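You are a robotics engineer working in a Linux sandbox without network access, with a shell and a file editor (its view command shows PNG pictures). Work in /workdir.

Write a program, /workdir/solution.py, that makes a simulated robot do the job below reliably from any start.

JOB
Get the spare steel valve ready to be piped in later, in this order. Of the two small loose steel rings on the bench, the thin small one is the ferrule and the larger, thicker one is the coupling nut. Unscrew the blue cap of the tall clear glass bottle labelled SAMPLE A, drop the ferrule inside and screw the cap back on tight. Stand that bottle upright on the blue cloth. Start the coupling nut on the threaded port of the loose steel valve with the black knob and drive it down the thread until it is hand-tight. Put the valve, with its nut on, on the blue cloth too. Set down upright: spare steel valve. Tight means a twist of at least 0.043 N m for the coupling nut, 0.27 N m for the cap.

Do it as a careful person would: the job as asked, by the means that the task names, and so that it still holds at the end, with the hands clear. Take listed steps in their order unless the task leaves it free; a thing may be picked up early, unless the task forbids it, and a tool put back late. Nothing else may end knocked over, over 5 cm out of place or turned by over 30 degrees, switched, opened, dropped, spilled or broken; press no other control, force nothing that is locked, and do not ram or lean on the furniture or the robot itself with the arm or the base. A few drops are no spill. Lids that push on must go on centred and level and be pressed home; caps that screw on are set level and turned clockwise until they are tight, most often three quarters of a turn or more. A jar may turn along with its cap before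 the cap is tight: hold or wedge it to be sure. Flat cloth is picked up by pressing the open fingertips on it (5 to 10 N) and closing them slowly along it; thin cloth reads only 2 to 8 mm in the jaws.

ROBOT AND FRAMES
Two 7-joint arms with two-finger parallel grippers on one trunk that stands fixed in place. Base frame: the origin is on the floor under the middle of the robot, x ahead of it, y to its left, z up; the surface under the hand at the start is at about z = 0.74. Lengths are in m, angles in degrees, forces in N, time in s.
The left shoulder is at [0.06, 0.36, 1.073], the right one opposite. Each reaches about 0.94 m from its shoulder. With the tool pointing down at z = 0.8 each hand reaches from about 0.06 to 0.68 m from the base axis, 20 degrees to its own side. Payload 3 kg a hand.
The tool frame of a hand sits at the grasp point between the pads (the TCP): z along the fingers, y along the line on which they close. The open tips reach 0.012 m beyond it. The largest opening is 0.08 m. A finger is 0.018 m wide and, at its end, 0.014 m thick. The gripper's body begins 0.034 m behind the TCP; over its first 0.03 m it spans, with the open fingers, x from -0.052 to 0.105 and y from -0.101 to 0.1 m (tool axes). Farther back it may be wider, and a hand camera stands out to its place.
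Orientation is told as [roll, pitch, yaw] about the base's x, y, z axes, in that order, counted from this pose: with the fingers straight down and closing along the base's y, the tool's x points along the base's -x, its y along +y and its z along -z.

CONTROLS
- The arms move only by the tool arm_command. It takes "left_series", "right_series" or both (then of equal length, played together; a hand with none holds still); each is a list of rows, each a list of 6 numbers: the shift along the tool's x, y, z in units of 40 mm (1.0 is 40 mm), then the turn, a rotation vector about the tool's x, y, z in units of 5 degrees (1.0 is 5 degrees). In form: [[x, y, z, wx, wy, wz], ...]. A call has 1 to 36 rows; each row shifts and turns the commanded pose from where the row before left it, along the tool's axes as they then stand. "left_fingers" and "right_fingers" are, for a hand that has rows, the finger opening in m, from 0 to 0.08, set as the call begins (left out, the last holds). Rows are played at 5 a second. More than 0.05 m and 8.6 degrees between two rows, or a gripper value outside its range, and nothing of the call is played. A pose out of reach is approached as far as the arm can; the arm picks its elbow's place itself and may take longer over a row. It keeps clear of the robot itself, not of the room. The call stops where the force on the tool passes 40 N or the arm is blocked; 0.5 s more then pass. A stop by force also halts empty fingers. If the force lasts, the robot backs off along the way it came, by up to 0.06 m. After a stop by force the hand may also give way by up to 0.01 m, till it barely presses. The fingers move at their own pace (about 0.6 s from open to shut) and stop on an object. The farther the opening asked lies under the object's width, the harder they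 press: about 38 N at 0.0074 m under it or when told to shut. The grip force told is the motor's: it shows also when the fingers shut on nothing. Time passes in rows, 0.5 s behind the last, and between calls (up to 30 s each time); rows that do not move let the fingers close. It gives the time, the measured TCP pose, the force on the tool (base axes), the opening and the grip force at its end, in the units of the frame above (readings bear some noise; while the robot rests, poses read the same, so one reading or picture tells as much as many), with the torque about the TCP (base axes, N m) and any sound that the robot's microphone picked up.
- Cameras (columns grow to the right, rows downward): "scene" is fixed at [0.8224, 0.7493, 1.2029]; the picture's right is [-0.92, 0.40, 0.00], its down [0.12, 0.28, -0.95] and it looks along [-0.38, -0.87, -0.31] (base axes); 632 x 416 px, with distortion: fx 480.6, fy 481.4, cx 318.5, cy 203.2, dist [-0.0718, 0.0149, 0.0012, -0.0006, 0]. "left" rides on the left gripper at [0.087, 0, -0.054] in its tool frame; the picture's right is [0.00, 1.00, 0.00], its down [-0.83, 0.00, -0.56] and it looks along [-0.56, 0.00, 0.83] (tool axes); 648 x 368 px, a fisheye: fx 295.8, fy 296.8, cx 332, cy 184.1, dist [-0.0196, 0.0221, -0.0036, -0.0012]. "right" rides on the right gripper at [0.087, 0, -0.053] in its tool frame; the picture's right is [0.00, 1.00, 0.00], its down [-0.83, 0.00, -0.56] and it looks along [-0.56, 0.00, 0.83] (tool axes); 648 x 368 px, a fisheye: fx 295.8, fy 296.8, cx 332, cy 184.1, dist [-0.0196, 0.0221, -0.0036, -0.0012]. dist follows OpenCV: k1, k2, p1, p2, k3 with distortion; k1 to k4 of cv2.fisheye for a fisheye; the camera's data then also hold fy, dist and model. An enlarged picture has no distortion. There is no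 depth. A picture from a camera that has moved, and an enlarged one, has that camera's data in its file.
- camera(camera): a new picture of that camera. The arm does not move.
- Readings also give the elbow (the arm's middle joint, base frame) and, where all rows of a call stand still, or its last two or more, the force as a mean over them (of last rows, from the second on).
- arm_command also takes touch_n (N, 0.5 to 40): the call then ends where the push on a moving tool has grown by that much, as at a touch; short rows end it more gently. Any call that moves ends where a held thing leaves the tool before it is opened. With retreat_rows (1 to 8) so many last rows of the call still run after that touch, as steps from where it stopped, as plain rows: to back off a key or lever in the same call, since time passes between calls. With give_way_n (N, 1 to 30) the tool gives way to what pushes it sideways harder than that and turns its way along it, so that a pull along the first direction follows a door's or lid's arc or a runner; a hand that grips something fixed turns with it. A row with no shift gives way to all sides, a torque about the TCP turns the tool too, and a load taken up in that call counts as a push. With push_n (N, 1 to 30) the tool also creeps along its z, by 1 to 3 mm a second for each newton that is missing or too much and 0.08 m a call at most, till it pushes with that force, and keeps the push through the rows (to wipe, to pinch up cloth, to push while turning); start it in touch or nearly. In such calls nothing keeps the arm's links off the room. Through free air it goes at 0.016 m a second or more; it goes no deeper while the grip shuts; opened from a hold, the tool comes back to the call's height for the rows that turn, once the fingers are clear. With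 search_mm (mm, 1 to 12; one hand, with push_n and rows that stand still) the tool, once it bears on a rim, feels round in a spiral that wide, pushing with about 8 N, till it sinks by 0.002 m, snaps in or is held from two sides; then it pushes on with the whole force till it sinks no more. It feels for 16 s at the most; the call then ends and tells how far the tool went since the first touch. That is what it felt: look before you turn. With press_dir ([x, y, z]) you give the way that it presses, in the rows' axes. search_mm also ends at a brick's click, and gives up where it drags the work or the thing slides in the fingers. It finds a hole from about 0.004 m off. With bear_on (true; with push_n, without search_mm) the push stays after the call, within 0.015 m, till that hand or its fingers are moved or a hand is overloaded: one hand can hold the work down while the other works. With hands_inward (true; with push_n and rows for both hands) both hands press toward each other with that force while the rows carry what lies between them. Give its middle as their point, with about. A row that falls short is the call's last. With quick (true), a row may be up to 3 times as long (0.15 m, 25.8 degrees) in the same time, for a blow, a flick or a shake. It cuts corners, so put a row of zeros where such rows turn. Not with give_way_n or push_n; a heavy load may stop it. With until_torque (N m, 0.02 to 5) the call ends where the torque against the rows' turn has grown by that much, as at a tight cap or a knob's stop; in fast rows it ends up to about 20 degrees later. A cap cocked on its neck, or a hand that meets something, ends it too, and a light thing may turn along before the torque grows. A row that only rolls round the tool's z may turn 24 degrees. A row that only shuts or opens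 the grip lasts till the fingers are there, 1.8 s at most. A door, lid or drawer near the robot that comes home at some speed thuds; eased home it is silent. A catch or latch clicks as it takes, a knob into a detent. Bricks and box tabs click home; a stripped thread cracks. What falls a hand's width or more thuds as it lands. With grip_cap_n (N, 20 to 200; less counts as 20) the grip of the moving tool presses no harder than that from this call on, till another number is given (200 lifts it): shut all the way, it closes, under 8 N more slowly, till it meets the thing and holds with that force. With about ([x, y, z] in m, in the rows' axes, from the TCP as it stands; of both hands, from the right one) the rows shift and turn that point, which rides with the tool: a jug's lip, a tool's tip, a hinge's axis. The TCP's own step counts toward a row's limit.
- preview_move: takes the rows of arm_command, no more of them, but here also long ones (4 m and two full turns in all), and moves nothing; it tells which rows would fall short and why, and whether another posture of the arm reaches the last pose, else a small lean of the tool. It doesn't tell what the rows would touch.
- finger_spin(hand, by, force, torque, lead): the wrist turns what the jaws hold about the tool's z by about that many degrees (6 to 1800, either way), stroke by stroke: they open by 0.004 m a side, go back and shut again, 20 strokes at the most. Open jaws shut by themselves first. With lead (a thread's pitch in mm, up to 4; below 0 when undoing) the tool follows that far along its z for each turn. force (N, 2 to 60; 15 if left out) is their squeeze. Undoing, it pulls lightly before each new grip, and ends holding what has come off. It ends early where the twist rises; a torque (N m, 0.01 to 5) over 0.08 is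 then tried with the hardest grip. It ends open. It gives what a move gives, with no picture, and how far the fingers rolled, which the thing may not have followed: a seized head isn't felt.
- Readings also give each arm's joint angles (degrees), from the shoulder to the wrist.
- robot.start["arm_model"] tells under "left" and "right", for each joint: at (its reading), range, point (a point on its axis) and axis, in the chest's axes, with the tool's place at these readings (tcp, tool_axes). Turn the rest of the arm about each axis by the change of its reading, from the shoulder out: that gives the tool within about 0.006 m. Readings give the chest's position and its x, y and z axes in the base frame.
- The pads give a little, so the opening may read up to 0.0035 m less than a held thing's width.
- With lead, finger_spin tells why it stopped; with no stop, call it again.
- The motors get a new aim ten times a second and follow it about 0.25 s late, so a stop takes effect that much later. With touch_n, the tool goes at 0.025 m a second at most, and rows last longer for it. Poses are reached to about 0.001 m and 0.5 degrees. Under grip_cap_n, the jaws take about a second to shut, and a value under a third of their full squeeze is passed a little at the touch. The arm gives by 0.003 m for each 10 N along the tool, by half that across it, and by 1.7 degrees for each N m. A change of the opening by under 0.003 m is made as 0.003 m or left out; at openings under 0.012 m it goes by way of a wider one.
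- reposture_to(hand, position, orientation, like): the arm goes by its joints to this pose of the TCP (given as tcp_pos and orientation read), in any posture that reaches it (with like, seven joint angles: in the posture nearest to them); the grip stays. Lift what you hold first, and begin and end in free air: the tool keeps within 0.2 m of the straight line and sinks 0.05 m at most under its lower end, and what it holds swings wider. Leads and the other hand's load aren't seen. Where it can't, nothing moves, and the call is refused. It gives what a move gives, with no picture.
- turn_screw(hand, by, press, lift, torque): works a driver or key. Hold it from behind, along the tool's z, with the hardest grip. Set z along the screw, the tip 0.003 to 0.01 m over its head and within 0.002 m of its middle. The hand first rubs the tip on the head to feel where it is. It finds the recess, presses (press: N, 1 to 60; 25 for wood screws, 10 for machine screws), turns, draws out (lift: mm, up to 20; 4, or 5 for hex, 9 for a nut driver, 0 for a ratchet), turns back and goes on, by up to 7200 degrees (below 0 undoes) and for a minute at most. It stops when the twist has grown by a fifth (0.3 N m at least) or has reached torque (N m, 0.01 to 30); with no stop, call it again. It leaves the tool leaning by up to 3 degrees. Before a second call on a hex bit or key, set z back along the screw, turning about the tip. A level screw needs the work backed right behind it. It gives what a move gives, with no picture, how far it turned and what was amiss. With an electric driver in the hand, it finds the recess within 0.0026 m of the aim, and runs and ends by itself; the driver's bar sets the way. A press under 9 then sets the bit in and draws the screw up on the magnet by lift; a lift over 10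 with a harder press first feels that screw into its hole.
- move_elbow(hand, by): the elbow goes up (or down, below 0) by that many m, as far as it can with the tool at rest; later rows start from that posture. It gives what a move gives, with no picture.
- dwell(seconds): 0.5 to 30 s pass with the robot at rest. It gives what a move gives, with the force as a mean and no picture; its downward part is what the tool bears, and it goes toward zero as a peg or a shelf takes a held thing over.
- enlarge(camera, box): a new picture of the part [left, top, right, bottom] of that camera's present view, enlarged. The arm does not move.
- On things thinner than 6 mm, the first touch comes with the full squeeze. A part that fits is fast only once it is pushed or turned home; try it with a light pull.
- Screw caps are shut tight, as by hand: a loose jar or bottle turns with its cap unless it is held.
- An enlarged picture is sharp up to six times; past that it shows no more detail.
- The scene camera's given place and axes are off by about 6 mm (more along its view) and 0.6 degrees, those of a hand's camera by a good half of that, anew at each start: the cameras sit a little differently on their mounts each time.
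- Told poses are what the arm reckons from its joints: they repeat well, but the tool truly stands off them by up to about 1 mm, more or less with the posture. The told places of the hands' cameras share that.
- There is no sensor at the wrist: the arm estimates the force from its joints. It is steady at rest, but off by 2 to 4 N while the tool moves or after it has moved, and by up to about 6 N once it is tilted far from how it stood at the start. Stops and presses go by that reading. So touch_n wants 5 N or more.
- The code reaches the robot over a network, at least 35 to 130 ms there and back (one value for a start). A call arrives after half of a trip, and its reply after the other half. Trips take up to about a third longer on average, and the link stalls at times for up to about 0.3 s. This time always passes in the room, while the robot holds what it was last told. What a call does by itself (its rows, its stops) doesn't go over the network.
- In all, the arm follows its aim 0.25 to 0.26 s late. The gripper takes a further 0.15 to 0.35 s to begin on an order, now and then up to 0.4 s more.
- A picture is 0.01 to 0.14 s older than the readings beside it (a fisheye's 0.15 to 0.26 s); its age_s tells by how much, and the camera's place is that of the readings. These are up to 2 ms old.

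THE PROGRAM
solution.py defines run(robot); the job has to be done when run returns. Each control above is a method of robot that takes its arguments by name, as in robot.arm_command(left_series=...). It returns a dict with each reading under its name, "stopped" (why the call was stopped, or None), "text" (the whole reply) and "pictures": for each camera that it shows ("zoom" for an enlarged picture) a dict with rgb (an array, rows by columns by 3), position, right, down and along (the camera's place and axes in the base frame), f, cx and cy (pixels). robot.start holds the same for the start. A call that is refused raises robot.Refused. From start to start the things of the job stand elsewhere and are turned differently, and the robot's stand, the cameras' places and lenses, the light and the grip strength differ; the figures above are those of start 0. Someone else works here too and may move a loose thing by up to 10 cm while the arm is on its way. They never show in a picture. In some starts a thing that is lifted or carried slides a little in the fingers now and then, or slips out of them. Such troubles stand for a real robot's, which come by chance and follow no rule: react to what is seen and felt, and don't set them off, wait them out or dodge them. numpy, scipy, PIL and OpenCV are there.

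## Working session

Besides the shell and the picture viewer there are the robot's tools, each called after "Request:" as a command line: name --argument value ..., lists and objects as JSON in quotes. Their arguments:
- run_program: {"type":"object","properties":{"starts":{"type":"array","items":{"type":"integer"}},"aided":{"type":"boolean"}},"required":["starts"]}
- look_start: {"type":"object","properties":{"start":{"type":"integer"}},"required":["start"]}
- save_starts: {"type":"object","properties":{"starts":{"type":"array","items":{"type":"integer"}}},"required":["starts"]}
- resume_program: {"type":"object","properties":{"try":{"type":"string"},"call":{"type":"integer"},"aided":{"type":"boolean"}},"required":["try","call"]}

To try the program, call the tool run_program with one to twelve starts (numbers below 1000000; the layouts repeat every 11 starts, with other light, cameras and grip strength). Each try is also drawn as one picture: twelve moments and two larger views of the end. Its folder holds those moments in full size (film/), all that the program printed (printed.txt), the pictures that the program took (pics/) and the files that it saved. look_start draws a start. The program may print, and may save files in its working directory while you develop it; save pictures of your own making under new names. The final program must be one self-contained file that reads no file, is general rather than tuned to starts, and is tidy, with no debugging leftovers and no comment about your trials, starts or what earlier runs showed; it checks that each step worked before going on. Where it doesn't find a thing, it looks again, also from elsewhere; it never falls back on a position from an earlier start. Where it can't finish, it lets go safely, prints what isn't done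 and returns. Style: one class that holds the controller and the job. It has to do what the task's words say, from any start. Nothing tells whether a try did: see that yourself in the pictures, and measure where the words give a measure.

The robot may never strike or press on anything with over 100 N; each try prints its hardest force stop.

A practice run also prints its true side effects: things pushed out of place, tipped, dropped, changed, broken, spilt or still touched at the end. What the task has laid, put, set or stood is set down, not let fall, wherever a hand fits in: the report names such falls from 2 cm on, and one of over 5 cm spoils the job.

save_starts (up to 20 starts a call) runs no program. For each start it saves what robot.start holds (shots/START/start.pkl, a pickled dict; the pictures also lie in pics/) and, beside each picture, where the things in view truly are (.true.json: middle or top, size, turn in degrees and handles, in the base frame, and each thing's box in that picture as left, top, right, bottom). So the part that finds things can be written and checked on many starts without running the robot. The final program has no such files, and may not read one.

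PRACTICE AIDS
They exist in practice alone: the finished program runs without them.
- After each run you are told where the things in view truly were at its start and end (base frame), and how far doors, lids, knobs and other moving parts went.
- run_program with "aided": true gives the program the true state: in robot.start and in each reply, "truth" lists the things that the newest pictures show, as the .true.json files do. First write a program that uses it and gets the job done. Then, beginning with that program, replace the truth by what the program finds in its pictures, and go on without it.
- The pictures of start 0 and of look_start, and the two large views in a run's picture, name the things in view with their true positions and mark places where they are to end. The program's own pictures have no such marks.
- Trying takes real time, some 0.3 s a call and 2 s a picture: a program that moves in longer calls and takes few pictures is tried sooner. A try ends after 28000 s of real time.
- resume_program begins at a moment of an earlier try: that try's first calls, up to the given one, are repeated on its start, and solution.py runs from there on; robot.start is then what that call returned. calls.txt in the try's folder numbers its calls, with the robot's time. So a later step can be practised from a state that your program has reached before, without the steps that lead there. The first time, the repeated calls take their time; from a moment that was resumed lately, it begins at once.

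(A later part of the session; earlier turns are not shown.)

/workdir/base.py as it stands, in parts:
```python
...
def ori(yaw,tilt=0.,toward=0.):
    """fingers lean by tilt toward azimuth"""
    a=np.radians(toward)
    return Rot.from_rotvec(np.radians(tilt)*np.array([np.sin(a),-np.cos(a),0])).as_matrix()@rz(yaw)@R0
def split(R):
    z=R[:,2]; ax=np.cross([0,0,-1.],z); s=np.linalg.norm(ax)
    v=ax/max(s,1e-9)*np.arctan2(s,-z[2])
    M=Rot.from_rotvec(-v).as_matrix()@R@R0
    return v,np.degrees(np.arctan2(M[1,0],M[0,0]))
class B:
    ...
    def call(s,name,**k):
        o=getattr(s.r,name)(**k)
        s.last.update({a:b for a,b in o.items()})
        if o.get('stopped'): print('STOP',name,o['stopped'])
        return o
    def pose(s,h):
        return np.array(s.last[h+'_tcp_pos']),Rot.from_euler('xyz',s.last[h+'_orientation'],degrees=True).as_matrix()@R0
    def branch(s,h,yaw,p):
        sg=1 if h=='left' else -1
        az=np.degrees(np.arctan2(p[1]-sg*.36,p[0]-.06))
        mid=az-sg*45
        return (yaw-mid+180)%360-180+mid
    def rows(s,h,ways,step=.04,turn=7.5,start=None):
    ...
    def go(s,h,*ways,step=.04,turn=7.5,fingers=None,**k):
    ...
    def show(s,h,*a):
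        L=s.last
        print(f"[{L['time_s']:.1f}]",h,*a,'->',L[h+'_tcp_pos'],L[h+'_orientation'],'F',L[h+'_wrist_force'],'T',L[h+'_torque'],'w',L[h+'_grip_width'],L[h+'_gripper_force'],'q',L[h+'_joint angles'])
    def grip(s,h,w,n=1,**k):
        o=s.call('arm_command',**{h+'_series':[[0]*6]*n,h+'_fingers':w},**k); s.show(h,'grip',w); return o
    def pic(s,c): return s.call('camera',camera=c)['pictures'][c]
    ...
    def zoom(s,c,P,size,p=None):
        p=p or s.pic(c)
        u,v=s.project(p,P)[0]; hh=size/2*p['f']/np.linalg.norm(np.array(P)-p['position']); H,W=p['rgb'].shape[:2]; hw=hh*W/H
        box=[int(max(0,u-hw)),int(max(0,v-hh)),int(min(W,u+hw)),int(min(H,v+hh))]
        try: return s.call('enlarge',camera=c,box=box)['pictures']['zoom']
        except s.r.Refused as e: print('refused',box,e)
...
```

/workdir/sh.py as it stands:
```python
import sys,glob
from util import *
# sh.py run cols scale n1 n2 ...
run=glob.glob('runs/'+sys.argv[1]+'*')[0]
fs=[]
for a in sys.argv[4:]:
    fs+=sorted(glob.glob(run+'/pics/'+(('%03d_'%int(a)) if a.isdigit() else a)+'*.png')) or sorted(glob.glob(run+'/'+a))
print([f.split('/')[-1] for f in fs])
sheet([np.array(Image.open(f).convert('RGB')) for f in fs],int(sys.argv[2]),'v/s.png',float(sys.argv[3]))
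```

View /workdir/v/s.png

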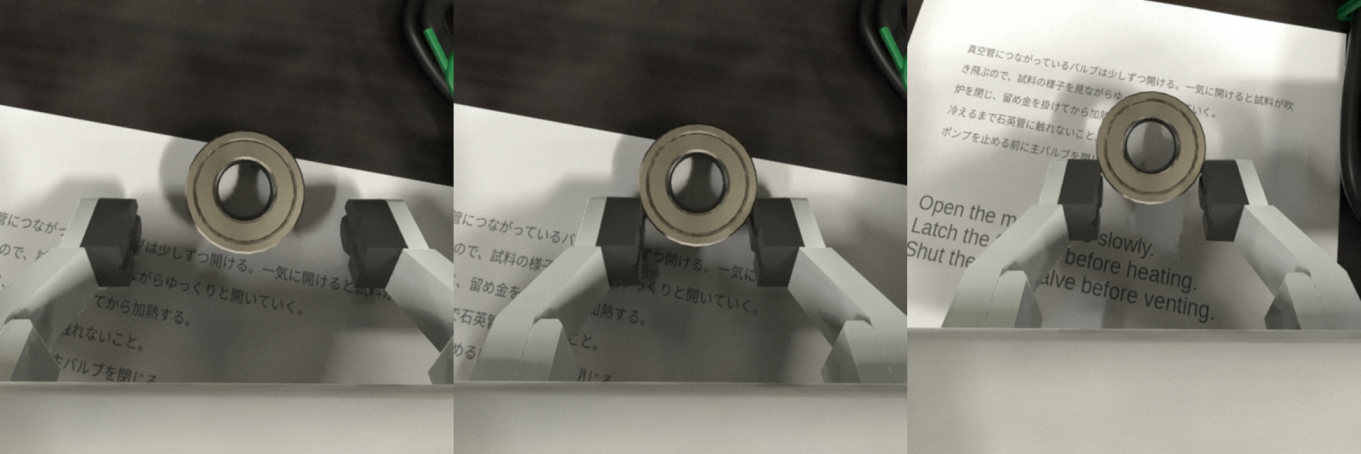

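```bash
cd /workdir; sed -n 8,20p runs/003*/calls.txt | tr '\n' ';'; cat >> base.py <<'E'
    def extra(s):
        for l in s.last['text'].split('\n'):
            if not l.startswith(('left_','right_','chest','time_s')) and 'joints allow' not in l: print('   >',l)
    def turn(s,h,deg,step=5,dz=0.,**k):
        n=int(np.ceil(abs(deg)/step))
        o=s.call('arm_command',**{h+'_series':[[0,0,dz/n/.04,0,0,deg/n/5]]*n},**k); s.show(h,'turn',deg); s.extra(); return o
    def tr(s,*names):
        for t in s.last.get('truth',[]):
            if t['name'] in names: print('   T',t['name'],t['centre'],t.get('size'),t.get('yaw'),t.get('tilt'),t.get('foot_top_z'))
E
cat > e4.py <<'E'
def run(robot):
    b=B(robot)
    c=np.array([.46,-.092,0])
    b.go('right',([.46,-.25,1.05],ori(90)))
    A=-70; u=np.array([np.cos(np.radians(A)),np.sin(np.radians(A)),0])
    R=ori(A-180,85,A)
    rows=b.rows('left',[([.35,.2,1.1],ori(A-180)),(c-u*.12+[0,0,.95],R),(c-u*.09+[0,0,.805],R),(c-u*.004+[0,0,.805],R)])
    print(len(rows),robot.preview_move(left_series=rows[:36])['text'])
    b.go('left',([.35,.2,1.1],ori(A-180))); b.extra()
    b.go('left',(c-u*.12+[0,0,.95],R)); b.extra()
    b.go('left',(c-u*.09+[0,0,.83],R),step=.02); b.extra()
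    b.go('left',(c-u*.09+[0,0,.805],R),touch_n=6,step=.005); b.extra()
    b.pic('left')
    b.zoom('scene',c-u*.15+[0,0,.83],.4)
E
cat base.py e4.py > solution.py
```

```text
8 8.5 s arm_command;9 10.1 s arm_command;10 12.4 s arm_command;11 13.3 s arm_command;12 16.4 s arm_command;13 18.2 s arm_command;14 19.6 s arm_command;15 21.0 s arm_command;16 24.7 s arm_command;17 26.9 s arm_command;18 26.9 s camera;19 27.0 s enlarge;20 29.4 s arm_command;
```

Request:
resume_program --try "003_start10" --call 16 --aided true

```text
start 10: the program ran to its end; ended at 41 s after 9 calls; force stops 0; side effects: none; picture: runs/006_start10/film.png
truly, at the start (base frame, m): lab bottle middle [0.592, -0.28, 0.808], turned 124.0 degrees; steel ferrule middle [0.81, -0.155, 0.744], turned -2.0 degrees; wiping cloth middle [0.467, 0.098, 0.741], its own corners [[0.344, 0.224, 0.741], [0.34, -0.015, 0.741], [0.581, -0.022, 0.741], [0.586, 0.217, 0.741]], 100% lying open; spare angle valve middle [0.378, -0.392, 0.79], turned -173.0 degrees; cap middle [0.592, -0.28, 0.869], turned 124.0 degrees; slit foam collar middle [0.815, -0.436, 0.907]; spare valve knob middle [0.432, -0.382, 0.764], turned to -0.0 degrees (shut 0.0, open 180.0); foam pad middle [0.812, -0.434, 0.882]; front organiser lid middle [0.747, 0.227, 0.896], turned to -0.0 degrees (shut 0.0, open 100.0); soapy water tray middle [0.628, -0.45, 0.761], turned -90.0 degrees; lid middle [0.64, 0.31, 0.829], turned -90.0 degrees; ultrasonic cleaner lid middle [0.812, -0.446, 0.867], turned to -0.0 degrees (shut 0.0, open 100.0)
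truly, at the end (base frame, m): lab bottle middle [0.46, -0.092, 0.808], turned 124.0 degrees; steel ferrule middle [0.81, -0.155, 0.744], turned -2.0 degrees; wiping cloth middle [0.467, 0.098, 0.741], its own corners [[0.344, 0.224, 0.741], [0.34, -0.015, 0.741], [0.581, -0.022, 0.741], [0.586, 0.217, 0.741]], 100% lying open; spare angle valve middle [0.378, -0.392, 0.79], turned -173.0 degrees; cap middle [0.46, -0.092, 0.869], turned 124.0 degrees; spare valve knob middle [0.432, -0.382, 0.764], turned to -0.0 degrees (shut 0.0, open 180.0); marker pen middle [0.705, -0.025, 0.749], turned -82.0 degrees; lid middle [0.64, 0.31, 0.829], turned -90.0 degrees; front organiser lid middle [0.747, 0.227, 0.896], turned to -0.0 degrees (shut 0.0, open 100.0); silica sand jar middle [0.64, 0.31, 0.786], turned -90.0 degrees; soapy water tray middle [0.628, -0.45, 0.761], turned -90.0 degrees; slit foam collar middle [0.815, -0.436, 0.907]; ultrasonic cleaner start key middle [0.804, -0.343, 0.815], slid to -0.0 (shut 0.0, open 0.002); foam pad middle [0.812, -0.434, 0.882]; second organiser lid middle [0.804, 0.227, 0.896], turned to -0.0 degrees (shut 0.0, open 100.0); lid middle [0.64, 0.39, 0.829], turned -90.0 degrees
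truly, parts that move: spare valve knob turns from 0 (shut) to 180 (open) degrees: -0 at the start, -0 to -0 on the way, -0 at the end; front organiser lid turns from 0 (shut) to 100 (open) degrees: -0 at the start, -0 to -0 on the way, -0 at the end; ultrasonic cleaner lid turns from 0 (shut) to 100 (open) degrees: -0 at the start, -0 to -0 on the way, -0 at the end; ultrasonic cleaner start key slides from 0 (shut) to 2 (open) mm: -0 at the start, -0 to -0 on the way, -0 at the end; second organiser lid turns from 0 (shut) to 100 (open) degrees: -0 at the start, -0 to -0 on the way, -0 at the end
[28.5] right go [ 0.46 -0.25  1.05] -> [0.4601, -0.2507, 1.0493] [0.0, 0.1, 89.8] F [0.8, -0.2, -0.6] T [0.04, 0.18, 0.14] w 0.0798 0.1 q [8.8, -21.7, 6.3, 144.7, 2.7, 57.0, -76.6]
53 every row is in reach
[35.9] left go [0.35 0.2  1.1 ] -> [0.3498, 0.1999, 1.1007] [0.1, -0.2, 110.0] F [0.7, 0.6, 0.9] T [-0.08, 0.12, 0.05] w 0.0801 0.1 q [84.2, -58.7, -43.3, 148.7, -36.1, 83.3, -186.8]
[39.2] left go [0.419  0.0208 0.95  ] -> [0.4152, 0.0299, 0.9583] [0.9, 80.3, 110.7] F [1.3, -1.0, 6.1] T [0.99, 0.15, -0.22] w 0.0801 0.0 q [113.6, -98.9, -108.5, 142.1, -163.6, 9.5, -125.4]
   > left hand out of reach, approached as far as the arm can: row 12 (row 12: joint 2, 5 at its end (1 is at the shoulder); short by 0.014 m and 5.0 degrees)
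[40.0] left go [ 0.4292 -0.0074  0.83  ] -> [0.4178, 0.0289, 0.9515] [-1.5, 79.9, 107.8] F [1.1, -1.0, 6.1] T [0.94, 0.08, -0.12] w 0.0801 0.0 q [114.4, -98.6, -109.1, 141.0, -163.8, 8.7, -125.9]
   > left hand out of reach, approached as far as the arm can: row 1 (row 1: joint 2, 5 at its end (1 is at the shoulder); short by 0.012 m and 1.0 degrees)
[41.2] left go [ 0.4292 -0.0074  0.805 ] -> [0.4196, 0.0281, 0.9443] [0.5, 79.5, 109.8] F [1.7, -0.9, 6.9] T [0.94, 0.16, -0.24] w 0.0801 0.0 q [114.9, -98.9, -109.7, 140.2, -164.0, 8.5, -125.8]
   > left hand out of reach, approached as far as the arm can: row 3 (row 3: joint 2, 5 at its end (1 is at the shoulder); short by 0.007 m and 1.0 degrees)
```

```bash
cd /workdir; cat > e5.py <<'E'
def run(robot):
    b=B(robot); h='right'
    p,R=b.pose(h)
    b.go(h,([.46,-.092,.92],ori(-30)))
    b.go(h,([.46,-.092,.874],ori(-30)),step=.01)
    b.grip(h,0.,3)
    b.turn(h,-15,3); b.pic('scene'); b.tr('cap','lab bottle')
    for N in (10,20,30):
        b.turn(h,-.01,.002,push_n=N)
        for i in range(2):
            b.turn(h,-15,3,push_n=N); b.pic('scene'); b.tr('cap','lab bottle')
    b.turn(h,-60,6,push_n=10); b.pic('scene'); b.tr('cap','lab bottle')
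E
cat base.py e5.py > solution.py
```

```text
(no output)
```

Request:
resume_program --try "003_start10" --call 15 --aided true

```text
start 10: the program ran to its end; ended at 47 s after 22 calls; force stops 0; side effects: reagent bottle/cap is still touched; picture: runs/007_start10/film.png
truly, at the start (base frame, m): lab bottle middle [0.592, -0.28, 0.808], turned 124.0 degrees; steel ferrule middle [0.81, -0.155, 0.744], turned -2.0 degrees; wiping cloth middle [0.467, 0.098, 0.741], its own corners [[0.344, 0.224, 0.741], [0.34, -0.015, 0.741], [0.581, -0.022, 0.741], [0.586, 0.217, 0.741]], 100% lying open; spare angle valve middle [0.378, -0.392, 0.79], turned -173.0 degrees; cap middle [0.592, -0.28, 0.869], turned 124.0 degrees; slit foam collar middle [0.815, -0.436, 0.907]; spare valve knob middle [0.432, -0.382, 0.764], turned to -0.0 degrees (shut 0.0, open 180.0); foam pad middle [0.812, -0.434, 0.882]; front organiser lid middle [0.747, 0.227, 0.896], turned to -0.0 degrees (shut 0.0, open 100.0); soapy water tray middle [0.628, -0.45, 0.761], turned -90.0 degrees; lid middle [0.64, 0.31, 0.829], turned -90.0 degrees; ultrasonic cleaner lid middle [0.812, -0.446, 0.867], turned to -0.0 degrees (shut 0.0, open 100.0)
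truly, at the end (base frame, m): lab bottle middle [0.463, -0.092, 0.808], turned -71.0 degrees; steel ferrule middle [0.81, -0.155, 0.744], turned -2.0 degrees; wiping cloth middle [0.467, 0.098, 0.741], its own corners [[0.344, 0.224, 0.741], [0.34, -0.015, 0.741], [0.581, -0.022, 0.741], [0.586, 0.217, 0.741]], 100% lying open; spare angle valve middle [0.378, -0.392, 0.79], turned -173.0 degrees; cap middle [0.463, -0.092, 0.869], turned -71.0 degrees; marker pen middle [0.705, -0.025, 0.749], turned -82.0 degrees; spare valve knob middle [0.432, -0.382, 0.764], turned to -0.0 degrees (shut 0.0, open 180.0); lid middle [0.64, 0.31, 0.829], turned -90.0 degrees; lid middle [0.64, 0.39, 0.829], turned -90.0 degrees; silica sand jar middle [0.64, 0.31, 0.786], turned -90.0 degrees; method sheet middle [0.834, -0.196, 0.74], its own corners [[0.707, -0.103, 0.74], [0.705, -0.285, 0.74], [0.962, -0.289, 0.74], [0.964, -0.107, 0.74]], 100% lying open; front organiser lid middle [0.747, 0.227, 0.896], turned to -0.0 degrees (shut 0.0, open 100.0); silica gel jar middle [0.64, 0.39, 0.786], turned -90.0 degrees; soapy water tray middle [0.628, -0.45, 0.761], turned -90.0 degrees; ultrasonic cleaner start key middle [0.804, -0.343, 0.815], slid to -0.0 (shut 0.0, open 0.002)
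truly, parts that move: spare valve knob turns from 0 (shut) to 180 (open) degrees: -0 at the start, -0 to -0 on the way, -0 at the end; front organiser lid turns from 0 (shut) to 100 (open) degrees: -0 at the start, -0 to -0 on the way, -0 at the end; ultrasonic cleaner lid turns from 0 (shut) to 100 (open) degrees: -0 at the start, -0 to -0 on the way, -0 at the end; ultrasonic cleaner start key slides from 0 (shut) to 2 (open) mm: -0 at the start, -0 to -0 on the way, -0 at the end
9.6, 38.0]
   T lab bottle [0.461, -0.091, 0.808] [0.07, 0.07, 0.136] 155.0 0 [0.74, 0.876]
   T cap [0.461, -0.091, 0.869] [0.047, 0.047, 0.026] 155.0 0 [0.856, 0.882]
[34.5] right turn -15 -> [0.4609, -0.0919, 0.8733] [-0.1, -0.5, 15.0] F [-2.7, -0.9, 11.3] T [-0.2, 0.03, -0.07] w 0.0462 36.5 q [17.0, 9.4, 16.1, 141.2, -5.9, 29.4, 23.1]
   T lab bottle [0.46, -0.092, 0.808] [0.07, 0.07, 0.136] 170.0 0 [0.74, 0.876]
   T cap [0.46, -0.092, 0.869] [0.047, 0.047, 0.026] 170.0 0 [0.856, 0.882]
[36.1] right turn -0.01 -> [0.4609, -0.0919, 0.8733] [-0.1, -0.5, 15.0] F [-4.4, -2.7, 20.0] T [-0.26, 0.12, 0.0] w 0.0462 36.0 q [17.0, 9.4, 16.1, 141.2, -5.9, 29.4, 23.0]
[37.7] right turn -15 -> [0.4635, -0.0908, 0.8735] [-0.2, -0.8, 29.8] F [0.3, -1.9, 21.5] T [0.16, 0.2, -0.05] w 0.0462 36.7 q [15.1, 9.8, 17.9, 140.9, -6.6, 29.2, 8.8]
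   T lab bottle [0.463, -0.091, 0.808] [0.07, 0.07, 0.136] -176.0 0 [0.74, 0.876]
   T cap [0.463, -0.091, 0.869] [0.047, 0.047, 0.026] -176.0 0 [0.856, 0.882]
[39.3] right turn -15 -> [0.4624, -0.0901, 0.8734] [-0.2, -0.8, 44.7] F [-2.9, -0.2, 21.4] T [0.23, -0.02, -0.32] w 0.0462 36.9 q [13.1, 9.9, 20.0, 141.0, -7.0, 29.1, -5.9]
   T lab bottle [0.462, -0.09, 0.808] [0.07, 0.07, 0.136] -161.0 0 [0.74, 0.876]
   T cap [0.462, -0.09, 0.869] [0.047, 0.047, 0.026] -161.0 0 [0.856, 0.882]
[40.9] right turn -0.01 -> [0.4624, -0.0901, 0.8734] [-0.2, -0.8, 44.8] F [-5.4, -2.8, 29.7] T [0.19, -0.02, -0.25] w 0.0462 36.8 q [13.1, 9.9, 20.0, 141.0, -7.0, 29.0, -5.9]
[42.5] right turn -15 -> [0.4642, -0.0895, 0.8727] [-0.6, -0.8, 59.8] F [-2.2, -0.6, 30.0] T [0.33, 0.08, -0.23] w 0.0462 36.8 q [11.0, 10.3, 21.9, 140.8, -8.1, 29.0, -20.1]
   T lab bottle [0.464, -0.09, 0.808] [0.07, 0.07, 0.136] -146.0 0 [0.74, 0.876]
   T cap [0.464, -0.09, 0.869] [0.047, 0.047, 0.026] -146.0 0 [0.856, 0.882]
[44.1] right turn -15 -> [0.4637, -0.0892, 0.8723] [-0.7, -0.7, 74.3] F [-1.4, -0.6, 30.0] T [0.17, 0.29, -0.31] w 0.0462 37.1 q [8.8, 10.5, 24.0, 140.8, -9.0, 28.9, -34.0]
   T lab bottle [0.464, -0.09, 0.808] [0.07, 0.07, 0.136] -131.0 0 [0.74, 0.876]
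   T cap [0.463, -0.09, 0.869] [0.047, 0.047, 0.026] -131.0 0 [0.856, 0.882]
[46.8] right turn -60 -> [0.4627, -0.0917, 0.8724] [-0.6, 0.3, 134.9] F [1.8, -1.7, 9.9] T [-0.06, -0.02, -0.01] w 0.0462 37.1 q [0.2, 11.1, 32.1, 140.9, -12.3, 29.6, -92.4]
   T lab bottle [0.463, -0.092, 0.808] [0.07, 0.07, 0.136] -71.0 0 [0.74, 0.876]
   T cap [0.463, -0.092, 0.869] [0.047, 0.047, 0.026] -71.0 0 [0.856, 0.882]
```

```bash
cd /workdir; cat > kin.py <<'E'
import numpy as np,pickle
from scipy.spatial.transform import Rotation as Rot
from scipy.optimize import least_squares
exec(open('base.py').read().split('class B')[0])
DH=[(0,0,0),(0,-90,0),(0,90,.316),(.0825,90,0),(-.0825,-90,.384),(0,90,0),(.088,90,0)]
LO=np.array([-164,-99,-164,6,-164,-33,-209.]); HI=np.array([164,99,164,174,164,179,119.])
def fk(h,r):
    s=1 if h=='right' else -1
    q=np.radians([s*r[0],r[1],s*r[2],-r[3],s*r[4],180-r[5],s*r[6]])
    T=np.eye(4); T[:3,3]=[.06,-s*.36,1.073]; F=[]
    for (a,al,d),t in zip(DH,q):
        ca,sa=np.cos(np.radians(al)),np.sin(np.radians(al)); ct,st=np.cos(t),np.sin(t)
        T=T@np.array([[ct,-st,0,a],[st*ca,ct*ca,-sa,-d*sa],[st*sa,ct*sa,ca,d*ca],[0,0,0,1]]); F.append(T)
    return T[:3,3]+.207*T[:3,2],T[:3,:3]@np.diag([-1,-1,1.]),F
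def ik(h,p,R,r0,reg=1e-4):
    def f(r):
        a,A,_=fk(h,r); return np.r_[(a-p)*5,Rot.from_matrix(A@R.T).as_rotvec(),reg*(r-(LO+HI)/2)/(HI-LO)*30]
    o=least_squares(f,np.clip(r0,LO+1,HI-1),bounds=(LO,HI),max_nfev=80); return o.x,np.linalg.norm(o.fun[:6])
def low(h,r):
    p,R,F=fk(h,r); w=F[4][:3,3]; y=F[4][:3,1]
    def disc(c,ax,rad): return c[2]-rad*np.sqrt(max(0,1-ax[2]**2))
    return dict(l5=disc(w+.12*y,y,.04),l6=disc(w-.055*y,y,.045),l7=disc(F[6][:3,3]-.08*R[:,2],R[:,2],.045),el=F[3][2,3]-.1)
if __name__=='__main__':
    print(fk('left',[23.7,-9.4,5.3,119.7,1.0,69.6,28.6])[:2],fk('right',[8.8,90.1,0.8,35.7,-2.4,7.2,-178.5])[0])
    rng=np.random.default_rng(0)
    for h,c,As in [('left',(.45,-.1),(-50,-70,-90,-110)),('left',(.55,-.12),(-50,-70,-90)),('left',(.45,-.25),(-60,-80)),('right',(.45,-.05),(50,70,90,110))]:
      for A in As:
        R=ori(A+180,85,A); sols=[]
        for k in range(10):
            r,e=ik(h,np.array([*c,.805]),R,rng.uniform(LO,HI),1e-3)
            if e<.01 and all(np.abs(r-s).max()>15 for s in sols): sols.append(r)
        print(h,c,A)
        for r in sols:
            L=low(h,r)
            if min(L.values())>.72: print('    ',r.round(0),'marg',np.minimum(r-LO,HI-r).min().round(0),{k:round(float(v),3) for k,v in L.items()},fk(h,r)[2][3][:3,3].round(2))
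E
python3 kin.py
```

```text
(array([0.50187243, 0.11144995, 1.13516162]), array([[-9.99999886e-01, -3.20449522e-04,  3.52920671e-04],
       [-3.21030654e-04,  9.99998591e-01, -1.64781282e-03],
       [-3.52392133e-04, -1.64792593e-03, -9.99998580e-01]])) [ 0.93542885 -0.2174109   0.75544612]
left (0.45, -0.1) -50
     [  1.  51.  41. 132. 164.  70. -28.] marg 0.0 {'l5': 0.921, 'l6': 0.835, 'l7': 0.785, 'el': 1.124} [0.34 0.3  1.22]
     [ 100.   52.  -42.  132. -164.   70.   29.] marg 0.0 {'l5': 0.806, 'l6': 0.887, 'l7': 0.785, 'el': 1.119} [0.06 0.07 1.22]
     [ -71.  -60.  131.  131. -160.   67.   38.] marg 4.0 {'l5': 0.788, 'l6': 0.89, 'l7': 0.785, 'el': 1.085} [0.02 0.06 1.19]
left (0.45, -0.1) -70
     [ 10.  44.  28. 128. 141.  64.  -8.] marg 23.0 {'l5': 0.887, 'l6': 0.858, 'l7': 0.785, 'el': 1.15} [0.32 0.27 1.25]
     [ 119.   85.  -58.  132. -164.   84.   64.] marg 0.0 {'l5': 0.737, 'l6': 0.891, 'l7': 0.785, 'el': 0.958} [-0.03  0.05  1.06]
     [-101.  -46.  147.  132.  164.   84.   24.] marg 0.0 {'l5': 0.818, 'l6': 0.884, 'l7': 0.785, 'el': 1.145} [0.16 0.1  1.24]
     [ 160.  -68. -125.  124.  132.   42.  -30.] marg 4.0 {'l5': 0.925, 'l6': 0.832, 'l7': 0.785, 'el': 1.045} [0.38 0.4  1.15]
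left (0.45, -0.1) -90
     [ 159.  -69. -123.  120.   96.   33.   -2.] marg 5.0 {'l5': 0.874, 'l6': 0.864, 'l7': 0.785, 'el': 1.043} [0.38 0.41 1.14]
     [  4.  48.  31. 121. 111.  58.   5.] marg 51.0 {'l5': 0.86, 'l6': 0.87, 'l7': 0.785, 'el': 1.132} [0.34 0.3  1.23]
     [ 23.  42.  12. 122. 119.  70.  10.] marg 45.0 {'l5': 0.85, 'l6': 0.874, 'l7': 0.785, 'el': 1.152} [0.3  0.24 1.25]
     [-107.  -50.  145.  126.  140.   95.   26.] marg 19.0 {'l5': 0.813, 'l6': 0.886, 'l7': 0.785, 'el': 1.127} [0.19 0.1  1.23]
left (0.45, -0.1) -110
     [ 13.  49.  20. 112.  89.  69.  21.] marg 50.0 {'l5': 0.826, 'l6': 0.882, 'l7': 0.785, 'el': 1.124} [0.33 0.27 1.22]
left (0.55, -0.12) -50
     [ 13.  50.  28. 115. 163.  61. -15.] marg 1.0 {'l5': 0.9, 'l6': 0.85, 'l7': 0.785, 'el': 1.121} [0.33 0.26 1.22]
     [ 102.   73.  -55.  115. -164.   61.   48.] marg 0.0 {'l5': 0.765, 'l6': 0.892, 'l7': 0.785, 'el': 1.018} [0.06 0.04 1.12]
     [ 163.  -75. -123.  112.  152.   48.  -44.] marg 1.0 {'l5': 0.94, 'l6': 0.815, 'l7': 0.785, 'el': 1.009} [0.38 0.39 1.11]
left (0.55, -0.12) -70
     [-164.  -49. -159.  111.  136.   58.    3.] marg 0.0 {'l5': 0.864, 'l6': 0.869, 'l7': 0.785, 'el': 1.123} [0.33 0.25 1.22]
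     [ 13.  50.  24. 111. 135.  57.   2.] marg 29.0 {'l5': 0.867, 'l6': 0.868, 'l7': 0.785, 'el': 1.119} [0.34 0.26 1.22]
     [ -72.  -98.  115.  115. -164.   81.   72.] marg 0.0 {'l5': 0.724, 'l6': 0.888, 'l7': 0.785, 'el': 0.897} [0.04 0.04 1.  ]
left (0.55, -0.12) -90
     [ 13.  53.  21. 103. 106.  60.  19.] marg 46.0 {'l5': 0.83, 'l6': 0.881, 'l7': 0.785, 'el': 1.103} [0.34 0.27 1.2 ]
     [-117.  -57.  146.  107.  137.   91.   34.] marg 18.0 {'l5': 0.795, 'l6': 0.889, 'l7': 0.785, 'el': 1.086} [0.24 0.11 1.19]
     [ 164.  -75. -123.  103.   79.   31.   17.] marg 0.0 {'l5': 0.833, 'l6': 0.88, 'l7': 0.785, 'el': 1.014} [0.38 0.38 1.11]
left (0.45, -0.25) -60
     [ 20.  58.  37. 106. 164.  55. -24.] marg 0.0 {'l5': 0.915, 'l6': 0.84, 'l7': 0.785, 'el': 1.084} [0.33 0.21 1.18]
     [-160.  -58. -143.  106.  164.   55.  -24.] marg 0.0 {'l5': 0.915, 'l6': 0.84, 'l7': 0.785, 'el': 1.084} [0.33 0.21 1.18]
     [ 108.   71.  -51.  106. -164.   55.   42.] marg 0.0 {'l5': 0.778, 'l6': 0.891, 'l7': 0.785, 'el': 1.028} [0.02 0.04 1.13]
left (0.45, -0.25) -80
     [ -63.  -99.  113.  107. -164.   73.   72.] marg 0.0 {'l5': 0.724, 'l6': 0.888, 'l7': 0.785, 'el': 0.894} [-0.01  0.05  0.99]
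     [-96. -57. 146. 107. 163.  73.  33.] marg 1.0 {'l5': 0.798, 'l6': 0.889, 'l7': 0.785, 'el': 1.088} [0.14 0.06 1.19]
     [ 27.  54.  26. 103. 138.  52.   1.] marg 26.0 {'l5': 0.869, 'l6': 0.867, 'l7': 0.785, 'el': 1.099} [0.31 0.19 1.2 ]
right (0.45, -0.05) 50
     [ -73.  -62.  131.  150. -163.   88.   46.] marg 1.0 {'l5': 0.942, 'l6': 0.813, 'l7': 0.785, 'el': 1.073} [ 0.03 -0.05  1.17]
     [ 105.   60.  -48.  150. -164.   88.   44.] marg 0.0 {'l5': 0.94, 'l6': 0.815, 'l7': 0.785, 'el': 1.082} [ 0.04 -0.05  1.18]
     [ 136.  -66. -127.  144.  137.   56.  -43.] marg 27.0 {'l5': 0.776, 'l6': 0.892, 'l7': 0.785, 'el': 1.054} [ 0.33 -0.53  1.15]
     [-11.  40.  32. 148. 149.  77. -19.] marg 15.0 {'l5': 0.83, 'l6': 0.881, 'l7': 0.785, 'el': 1.171} [ 0.32 -0.36  1.27]
right (0.45, -0.05) 70
     [ -6.  37.  24. 142. 124.  72.  -6.] marg 32.0 {'l5': 0.859, 'l6': 0.871, 'l7': 0.785, 'el': 1.179} [ 0.31 -0.35  1.28]
     [ 137.  -62. -126.  139.  113.   42.  -21.] marg 27.0 {'l5': 0.825, 'l6': 0.882, 'l7': 0.785, 'el': 1.078} [ 0.33 -0.52  1.18]
     [-114.  -42.  144.  147.  147.  100.   18.] marg 17.0 {'l5': 0.906, 'l6': 0.846, 'l7': 0.785, 'el': 1.162} [ 0.21 -0.14  1.26]
right (0.45, -0.05) 90
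     [ -2.  39.  18. 134. 100.  73.   6.] marg 40.0 {'l5': 0.884, 'l6': 0.859, 'l7': 0.785, 'el': 1.171} [ 0.32 -0.34  1.27]
     [-121.  -47.  141.  137.  122.  106.   17.] marg 23.0 {'l5': 0.904, 'l6': 0.848, 'l7': 0.785, 'el': 1.143} [ 0.25 -0.15  1.24]
     [-29.  50.  43. 134.  89.  54.   5.] marg 40.0 {'l5': 0.881, 'l6': 0.861, 'l7': 0.785, 'el': 1.131} [ 0.33 -0.45  1.23]
right (0.45, -0.05) 110
     [  1.  42.  14. 124.  78.  78.  16.] marg 50.0 {'l5': 0.902, 'l6': 0.849, 'l7': 0.785, 'el': 1.153} [ 0.33 -0.34  1.25]
```

```bash
cd /workdir; python3 - <<'E'
s=open('base.py').read()
s=s.replace("mid=az-sg*45\n","mid=az-sg*45 if h=='right' else 0\n")
open('base.py','w').write(s)
E
cat > e4.py <<'E'
def run(robot):
    b=B(robot)
    c=np.array([.46,-.092,0])
    b.go('right',([.46,-.25,1.05],ori(90)))
    A=-95; u=np.array([np.cos(np.radians(A)),np.sin(np.radians(A)),0])
    R=ori(A-180,88,A)
    b.go('left',(c-u*.12+[0,0,.95],R)); b.extra()
    b.go('left',(c-u*.09+[0,0,.83],R),step=.02); b.extra()
    b.go('left',(c-u*.09+[0,0,.78],R),touch_n=6,step=.005); b.extra()
    z=b.pose('left')[0][2]+.004
    b.go('left',(c-u*.07+[0,0,z],R),step=.01); b.extra()
    b.pic('left')
    b.go('left',(c-u*.004+[0,0,z],R),step=.005); b.extra()
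    b.grip('left',0,3)
    b.pic('left'); b.tr('cap','lab bottle')
    b.go('right',(c+[0,0,1.0],ori(90)))
    b.go('right',(c+[0,0,.876],ori(90)),step=.01); b.extra()
    b.pic('right')
    b.zoom('scene',c-u*.1+[0,0,.87],.4)
    for sg in (1,-1):
        print(robot.preview_move(right_series=[[0,0,0,0,0,sg]]*26)['text'])
E
cat base.py e4.py > solution.py
```

```text
(no output)
```

Request:
resume_program --try "003_start10" --call 15 --aided true

```text
start 10: the program ran to its end; ended at 43 s after 16 calls; force stops 0; side effects: reagent bottle is still touched; picture: runs/008_start10/film.png
truly, at the start (base frame, m): lab bottle middle [0.592, -0.28, 0.808], turned 124.0 degrees; steel ferrule middle [0.81, -0.155, 0.744], turned -2.0 degrees; wiping cloth middle [0.467, 0.098, 0.741], its own corners [[0.344, 0.224, 0.741], [0.34, -0.015, 0.741], [0.581, -0.022, 0.741], [0.586, 0.217, 0.741]], 100% lying open; spare angle valve middle [0.378, -0.392, 0.79], turned -173.0 degrees; cap middle [0.592, -0.28, 0.869], turned 124.0 degrees; slit foam collar middle [0.815, -0.436, 0.907]; spare valve knob middle [0.432, -0.382, 0.764], turned to -0.0 degrees (shut 0.0, open 180.0); foam pad middle [0.812, -0.434, 0.882]; front organiser lid middle [0.747, 0.227, 0.896], turned to -0.0 degrees (shut 0.0, open 100.0); soapy water tray middle [0.628, -0.45, 0.761], turned -90.0 degrees; lid middle [0.64, 0.31, 0.829], turned -90.0 degrees; ultrasonic cleaner lid middle [0.812, -0.446, 0.867], turned to -0.0 degrees (shut 0.0, open 100.0)
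truly, at the end (base frame, m): lab bottle middle [0.46, -0.092, 0.808], turned 124.0 degrees; steel ferrule middle [0.81, -0.155, 0.744], turned -2.0 degrees; wiping cloth middle [0.467, 0.098, 0.741], its own corners [[0.345, 0.223, 0.741], [0.34, -0.015, 0.741], [0.582, -0.022, 0.741], [0.586, 0.217, 0.741]], 100% lying open; spare angle valve middle [0.378, -0.392, 0.79], turned -173.0 degrees; cap middle [0.46, -0.092, 0.869], turned 124.0 degrees; marker pen middle [0.705, -0.025, 0.749], turned -82.0 degrees; spare valve knob middle [0.432, -0.382, 0.764], turned to -0.0 degrees (shut 0.0, open 180.0); method sheet middle [0.834, -0.196, 0.74], its own corners [[0.707, -0.103, 0.74], [0.705, -0.285, 0.74], [0.962, -0.289, 0.74], [0.964, -0.107, 0.74]], 100% lying open; soapy water tray middle [0.628, -0.45, 0.761], turned -90.0 degrees; ultrasonic cleaner start key middle [0.804, -0.343, 0.815], slid to -0.0 (shut 0.0, open 0.002); front organiser lid middle [0.747, 0.227, 0.896], turned to -0.0 degrees (shut 0.0, open 100.0); silica sand jar middle [0.64, 0.31, 0.786], turned -90.0 degrees; spare lead plug middle [0.834, -0.308, 0.748], turned -90.0 degrees
truly, parts that move: spare valve knob turns from 0 (shut) to 180 (open) degrees: -0 at the start, -0 to -0 on the way, -0 at the end; front organiser lid turns from 0 (shut) to 100 (open) degrees: -0 at the start, -0 to -0 on the way, -0 at the end; ultrasonic cleaner lid turns from 0 (shut) to 100 (open) degrees: -0 at the start, -0 to -0 on the way, -0 at the end; ultrasonic cleaner start key slides from 0 (shut) to 2 (open) mm: -0 at the start, -0 to -0 on the way, -0 at the end; second organiser lid turns from 0 (shut) to 100 (open) degrees: -0 at the start, -0 to -0 on the way, -0 at the end
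[22.5] right go [ 0.46 -0.25  1.05] -> [0.4594, -0.2498, 1.0491] [-0.2, -0.1, 90.0] F [-0.4, 0.2, 0.0] T [0.08, 0.04, 0.03] w 0.0798 0.1 q [16.8, -21.8, -1.3, 145.0, -0.5, 56.6, -74.1]
[27.9] left go [0.4705 0.0275 0.95  ] -> [0.4704, 0.0276, 0.9503] [-1.1, 88.1, 84.1] F [3.6, 0.9, 6.2] T [0.78, -0.11, -0.45] w 0.0801 0.1 q [40.2, 18.7, -22.7, 137.8, 104.5, 88.8, 25.8]
[29.9] left go [ 0.4678 -0.0023  0.83  ] -> [0.4674, -0.0021, 0.8299] [-1.2, 88.0, 83.8] F [4.5, 0.7, 5.3] T [0.68, -0.07, -0.65] w 0.0801 0.1 q [38.9, 39.0, -17.4, 128.7, 111.6, 93.3, 16.5]
STOP arm_command stopped in row 10 (left hand): the force on the tool changed by as much as was asked; the commanded pose now lies on the row's line, as far along as the tool got
[32.4] left go [ 0.4678 -0.0023  0.78  ] -> [0.468, -0.0028, 0.7904] [0.3, 87.8, 85.3] F [2.8, 1.1, 5.8] T [0.71, -0.17, -0.5] w 0.0801 0.1 q [37.4, 45.3, -15.7, 124.9, 112.5, 94.0, 14.1]
   > stopped in row 10 (left hand): the force on the tool changed by as much as was asked; the commanded pose now lies on the row's line, as far along as the tool got
[33.3] left go [ 0.4661 -0.0223  0.7944] -> [0.4657, -0.0221, 0.7952] [0.9, 87.9, 85.8] F [2.8, 2.2, 5.1] T [0.59, -0.04, -0.42] w 0.0801 0.0 q [38.2, 44.7, -14.2, 124.4, 114.1, 92.3, 14.8]
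[36.8] left go [ 0.4603 -0.088   0.7944] -> [0.4593, -0.0872, 0.7935] [0.3, 87.9, 85.2] F [3.3, 1.4, 6.1] T [0.81, 0.01, -0.46] w 0.0801 0.1 q [41.9, 46.2, -10.3, 119.7, 119.9, 87.1, 16.4]
[38.1] left grip 0 -> [0.4599, -0.0872, 0.7933] [8.2, 88.2, 93.2] F [3.8, 0.8, 5.9] T [0.74, -0.02, -0.5] w 0.0683 37.0 q [41.6, 46.4, -10.1, 119.5, 119.9, 87.4, 16.5]
   T lab bottle [0.46, -0.092, 0.808] [0.07, 0.07, 0.136] 124.0 0 [0.74, 0.876]
   T cap [0.46, -0.092, 0.869] [0.047, 0.047, 0.026] 124.0 0 [0.856, 0.882]
[39.9] right go [ 0.46  -0.092  1.   ] -> [0.4595, -0.0914, 1.0003] [-0.2, 0.2, 89.9] F [-0.1, -1.6, 0.0] T [0.3, -0.09, -0.06] w 0.0798 0.0 q [23.9, -6.1, 9.9, 136.9, 1.1, 49.0, -56.8]
[43.0] right go [ 0.46  -0.092  0.876] -> [0.46, -0.0918, 0.8755] [0.2, -0.1, 90.0] F [0.2, 0.0, 1.3] T [0.09, 0.14, -0.08] w 0.0798 0.0 q [23.8, 8.8, 9.7, 141.0, -2.5, 30.4, -54.4]
every row is in reach
every row is in reach
```

```bash
cd /workdir; python3 sh.py 008 2 1 '0[1-9]?_left' '0[1-9]?_right' '0[1-9]?_zoom'
```

```text
['028_left.png', '031_left.png', '035_right.png', '037_zoom.png']
```

View /workdir/v/s.png

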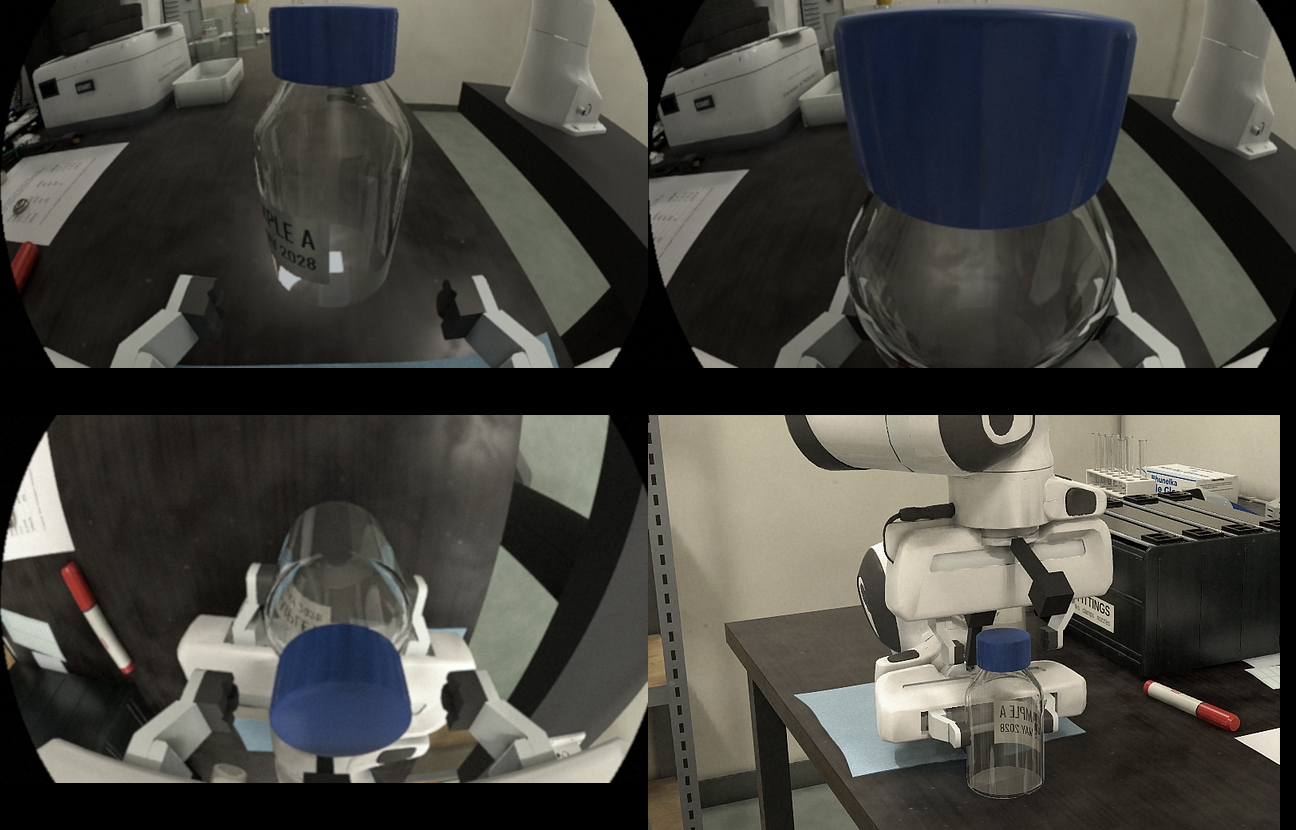

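```bash
cd /workdir; python3 - <<'E'
s=open('base.py').read()
s=s.replace("""'q',L[h+'_joint angles'])""","""*(['q',L[h+'_joint angles']] if s.q else []))""").replace("s.n=0","s.n=0; s.q=False")
open('base.py','w').write(s)
E
cat > short.py <<'E'
import sys,glob
print(open(glob.glob('runs/'+sys.argv[1]+'*/printed.txt')[0]).read())
E
cat > e6.py <<'E'
def run(robot):
    b=B(robot); h='right'
    c=np.array([.46,-.092,.876]); Y=85
    b.go(h,(c,ori(Y-55)),fingers=.06)
    b.grip(h,0,3)
    for i in range(4): b.turn(h,-5,2.5); b.show('left')
    b.turn(h,-90,6,dz=-.001)
    for k in range(6):
        b.pic('left'); b.tr('cap','lab bottle')
        p,R=b.pose(h)
        b.go(h,(p+[0,0,.004],R),step=.002)
        b.pic('left'); b.tr('cap')
        if b.last[h+'_wrist_force'][2]>-4: break
        b.go(h,(p,R),step=.002)
        b.grip(h,.058,2)
        b.go(h,(p,ori(Y-55)))
        b.grip(h,0,2)
        b.turn(h,-110,7,dz=-.0012)
    b.go(h,(p+[0,0,.04],R),step=.004)
    b.pic('left'); b.tr('cap','lab bottle'); b.pic(h)
E
cat base.py e6.py > solution.py; tail -7 runs/008*/calls.txt
```

```text
25 39.9 s arm_command
26 43.0 s arm_command
27 43.1 s camera
28 43.2 s camera
29 43.2 s enlarge
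30 43.3 s preview_move
31 43.4 s preview_move
```

Request:
resume_program --try "008_start10" --call 26 --aided true

```text
start 10: the program ran to its end; ended at 58 s after 13 calls; force stops 0; side effects: reagent bottle is still touched; reagent bottle/cap is still touched; picture: runs/009_start10/film.png
truly, at the start (base frame, m): lab bottle middle [0.592, -0.28, 0.808], turned 124.0 degrees; steel ferrule middle [0.81, -0.155, 0.744], turned -2.0 degrees; wiping cloth middle [0.467, 0.098, 0.741], its own corners [[0.344, 0.224, 0.741], [0.34, -0.015, 0.741], [0.581, -0.022, 0.741], [0.586, 0.217, 0.741]], 100% lying open; spare angle valve middle [0.378, -0.392, 0.79], turned -173.0 degrees; cap middle [0.592, -0.28, 0.869], turned 124.0 degrees; slit foam collar middle [0.815, -0.436, 0.907]; spare valve knob middle [0.432, -0.382, 0.764], turned to -0.0 degrees (shut 0.0, open 180.0); foam pad middle [0.812, -0.434, 0.882]; front organiser lid middle [0.747, 0.227, 0.896], turned to -0.0 degrees (shut 0.0, open 100.0); soapy water tray middle [0.628, -0.45, 0.761], turned -90.0 degrees; lid middle [0.64, 0.31, 0.829], turned -90.0 degrees; ultrasonic cleaner lid middle [0.812, -0.446, 0.867], turned to -0.0 degrees (shut 0.0, open 100.0)
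truly, at the end (base frame, m): lab bottle middle [0.459, -0.096, 0.834], turned 130.0 degrees; steel ferrule middle [0.81, -0.155, 0.744], turned -2.0 degrees; wiping cloth middle [0.467, 0.098, 0.741], its own corners [[0.345, 0.223, 0.741], [0.34, -0.015, 0.741], [0.582, -0.022, 0.741], [0.586, 0.217, 0.741]], 100% lying open; spare angle valve middle [0.378, -0.392, 0.79], turned -173.0 degrees; cap middle [0.457, -0.095, 0.896], turned -125.0 degrees; marker pen middle [0.705, -0.025, 0.749], turned -82.0 degrees; spare valve knob middle [0.432, -0.382, 0.764], turned to -0.0 degrees (shut 0.0, open 180.0); method sheet middle [0.834, -0.196, 0.74], its own corners [[0.707, -0.103, 0.74], [0.705, -0.285, 0.74], [0.962, -0.289, 0.74], [0.964, -0.107, 0.74]], 100% lying open; soapy water tray middle [0.628, -0.45, 0.761], turned -90.0 degrees; ultrasonic cleaner start key middle [0.804, -0.343, 0.815], slid to -0.0 (shut 0.0, open 0.002); front organiser lid middle [0.747, 0.227, 0.896], turned to -0.0 degrees (shut 0.0, open 100.0); lid middle [0.64, 0.31, 0.829], turned -90.0 degrees; silica sand jar middle [0.64, 0.31, 0.786], turned -90.0 degrees; spare lead plug middle [0.834, -0.308, 0.748], turned -90.0 degrees
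truly, parts that move: spare valve knob turns from 0 (shut) to 180 (open) degrees: -0 at the start, -0 to -0 on the way, -0 at the end; front organiser lid turns from 0 (shut) to 100 (open) degrees: -0 at the start, -0 to -0 on the way, -0 at the end; ultrasonic cleaner lid turns from 0 (shut) to 100 (open) degrees: -0 at the start, -0 to -0 on the way, -0 at the end; ultrasonic cleaner start key slides from 0 (shut) to 2 (open) mm: -0 at the start, -0 to -0 on the way, -0 at the end; second organiser lid turns from 0 (shut) to 100 (open) degrees: -0 at the start, -0 to -0 on the way, -0 at the end
[45.4] right go [ 0.46  -0.092  0.876] -> [0.4597, -0.0924, 0.8762] [0.2, -0.2, 29.8] F [-0.7, 0.7, -0.1] T [-0.23, 0.0, -0.01] w 0.0598 0.0
[47.0] right grip 0 -> [0.4596, -0.0923, 0.8762] [0.2, -0.2, 30.1] F [-0.7, -0.1, 0.6] T [-0.15, 0.0, 0.04] w 0.0462 36.5
[47.9] right turn -5 -> [0.4598, -0.0923, 0.8763] [0.2, -0.2, 34.3] F [-1.3, 0.1, 0.3] T [-0.06, -0.03, -0.42] w 0.0462 37.5
[47.9] left -> [0.4598, -0.087, 0.7931] [8.9, 88.2, 94.8] F [4.0, 0.4, 5.5] T [0.77, -0.06, -0.06] w 0.0683 37.0
[48.9] right turn -5 -> [0.4599, -0.0924, 0.8763] [0.3, -0.2, 39.5] F [-0.4, 0.5, 0.2] T [-0.02, 0.01, -0.44] w 0.0462 37.2
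[48.9] left -> [0.4599, -0.0871, 0.7931] [9.5, 88.2, 95.2] F [4.3, 0.4, 5.7] T [0.77, -0.06, -0.11] w 0.0683 37.4
[49.9] right turn -5 -> [0.4599, -0.0924, 0.8764] [0.2, -0.2, 44.5] F [-0.9, 1.1, -0.2] T [-0.1, 0.04, -0.17] w 0.0462 37.1
[49.9] left -> [0.4599, -0.087, 0.7931] [9.1, 88.2, 94.7] F [4.3, 0.5, 5.5] T [0.74, -0.04, -0.2] w 0.0683 37.1
[50.8] right turn -5 -> [0.4598, -0.0923, 0.8764] [0.2, -0.2, 49.7] F [-0.7, 0.7, 0.4] T [-0.14, 0.09, -0.18] w 0.0462 37.1
[50.8] left -> [0.4598, -0.087, 0.7931] [8.9, 88.2, 94.2] F [4.2, 0.8, 5.6] T [0.75, -0.04, -0.32] w 0.0683 36.7
[54.4] right turn -90 -> [0.4599, -0.0929, 0.8775] [-0.1, -0.2, 140.1] F [1.5, 1.5, 0.7] T [-0.1, 0.17, -0.03] w 0.0462 37.1
   T lab bottle [0.46, -0.092, 0.808] [0.07, 0.07, 0.136] 125.0 0 [0.74, 0.876]
   T cap [0.459, -0.092, 0.87] [0.047, 0.047, 0.026] -125.0 0 [0.857, 0.883]
[55.6] right go [ 0.4599 -0.0929  0.8815] -> [0.4596, -0.0932, 0.8811] [-0.1, -0.1, 140.2] F [0.2, 0.6, -3.5] T [-0.1, 0.09, -0.04] w 0.0462 37.0
   T cap [0.459, -0.093, 0.873] [0.047, 0.047, 0.026] -125.0 0 [0.86, 0.887]
[58.3] right go [ 0.4599 -0.0929  0.9175] -> [0.4578, -0.095, 0.9039] [0.5, -0.3, 140.2] F [5.6, -1.7, -33.9] T [0.1, 0.0, 0.02] w 0.0458 36.6
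   T lab bottle [0.459, -0.096, 0.834] [0.07, 0.07, 0.136] 130.0 2 [0.765, 0.903]
   T cap [0.457, -0.095, 0.896] [0.047, 0.047, 0.026] -125.0 2 [0.882, 0.91]
```

```bash
cd /workdir; cat > e6.py <<'E'
def run(robot):
    b=B(robot); h='right'
    c=np.array([.46,-.092,.876]); Y=85
    b.go(h,(c,ori(Y-55)),fingers=.06)
    b.grip(h,0,3)
    b.turn(h,-110,6,dz=-.0012)
    for k in range(7):
        b.pic('left'); b.tr('cap')
        p,R=b.pose(h)
        b.go(h,(p+[0,0,.008],R),step=.002); b.show('left')
        b.pic('left'); b.tr('cap','lab bottle')
        if b.last[h+'_wrist_force'][2]>-3: break
        b.go(h,(p,R),step=.004)
        b.grip(h,.058,2)
        b.go(h,(p,ori(Y-55)))
        b.grip(h,0,2)
        b.turn(h,-110,7,dz=-.0012)
    b.go(h,(p+[0,0,.04],R),step=.004,touch_n=8)
    b.pic('left'); b.tr('cap','lab bottle'); b.pic(h)
E
cat base.py e6.py > solution.py
```

```text
(no output)
```

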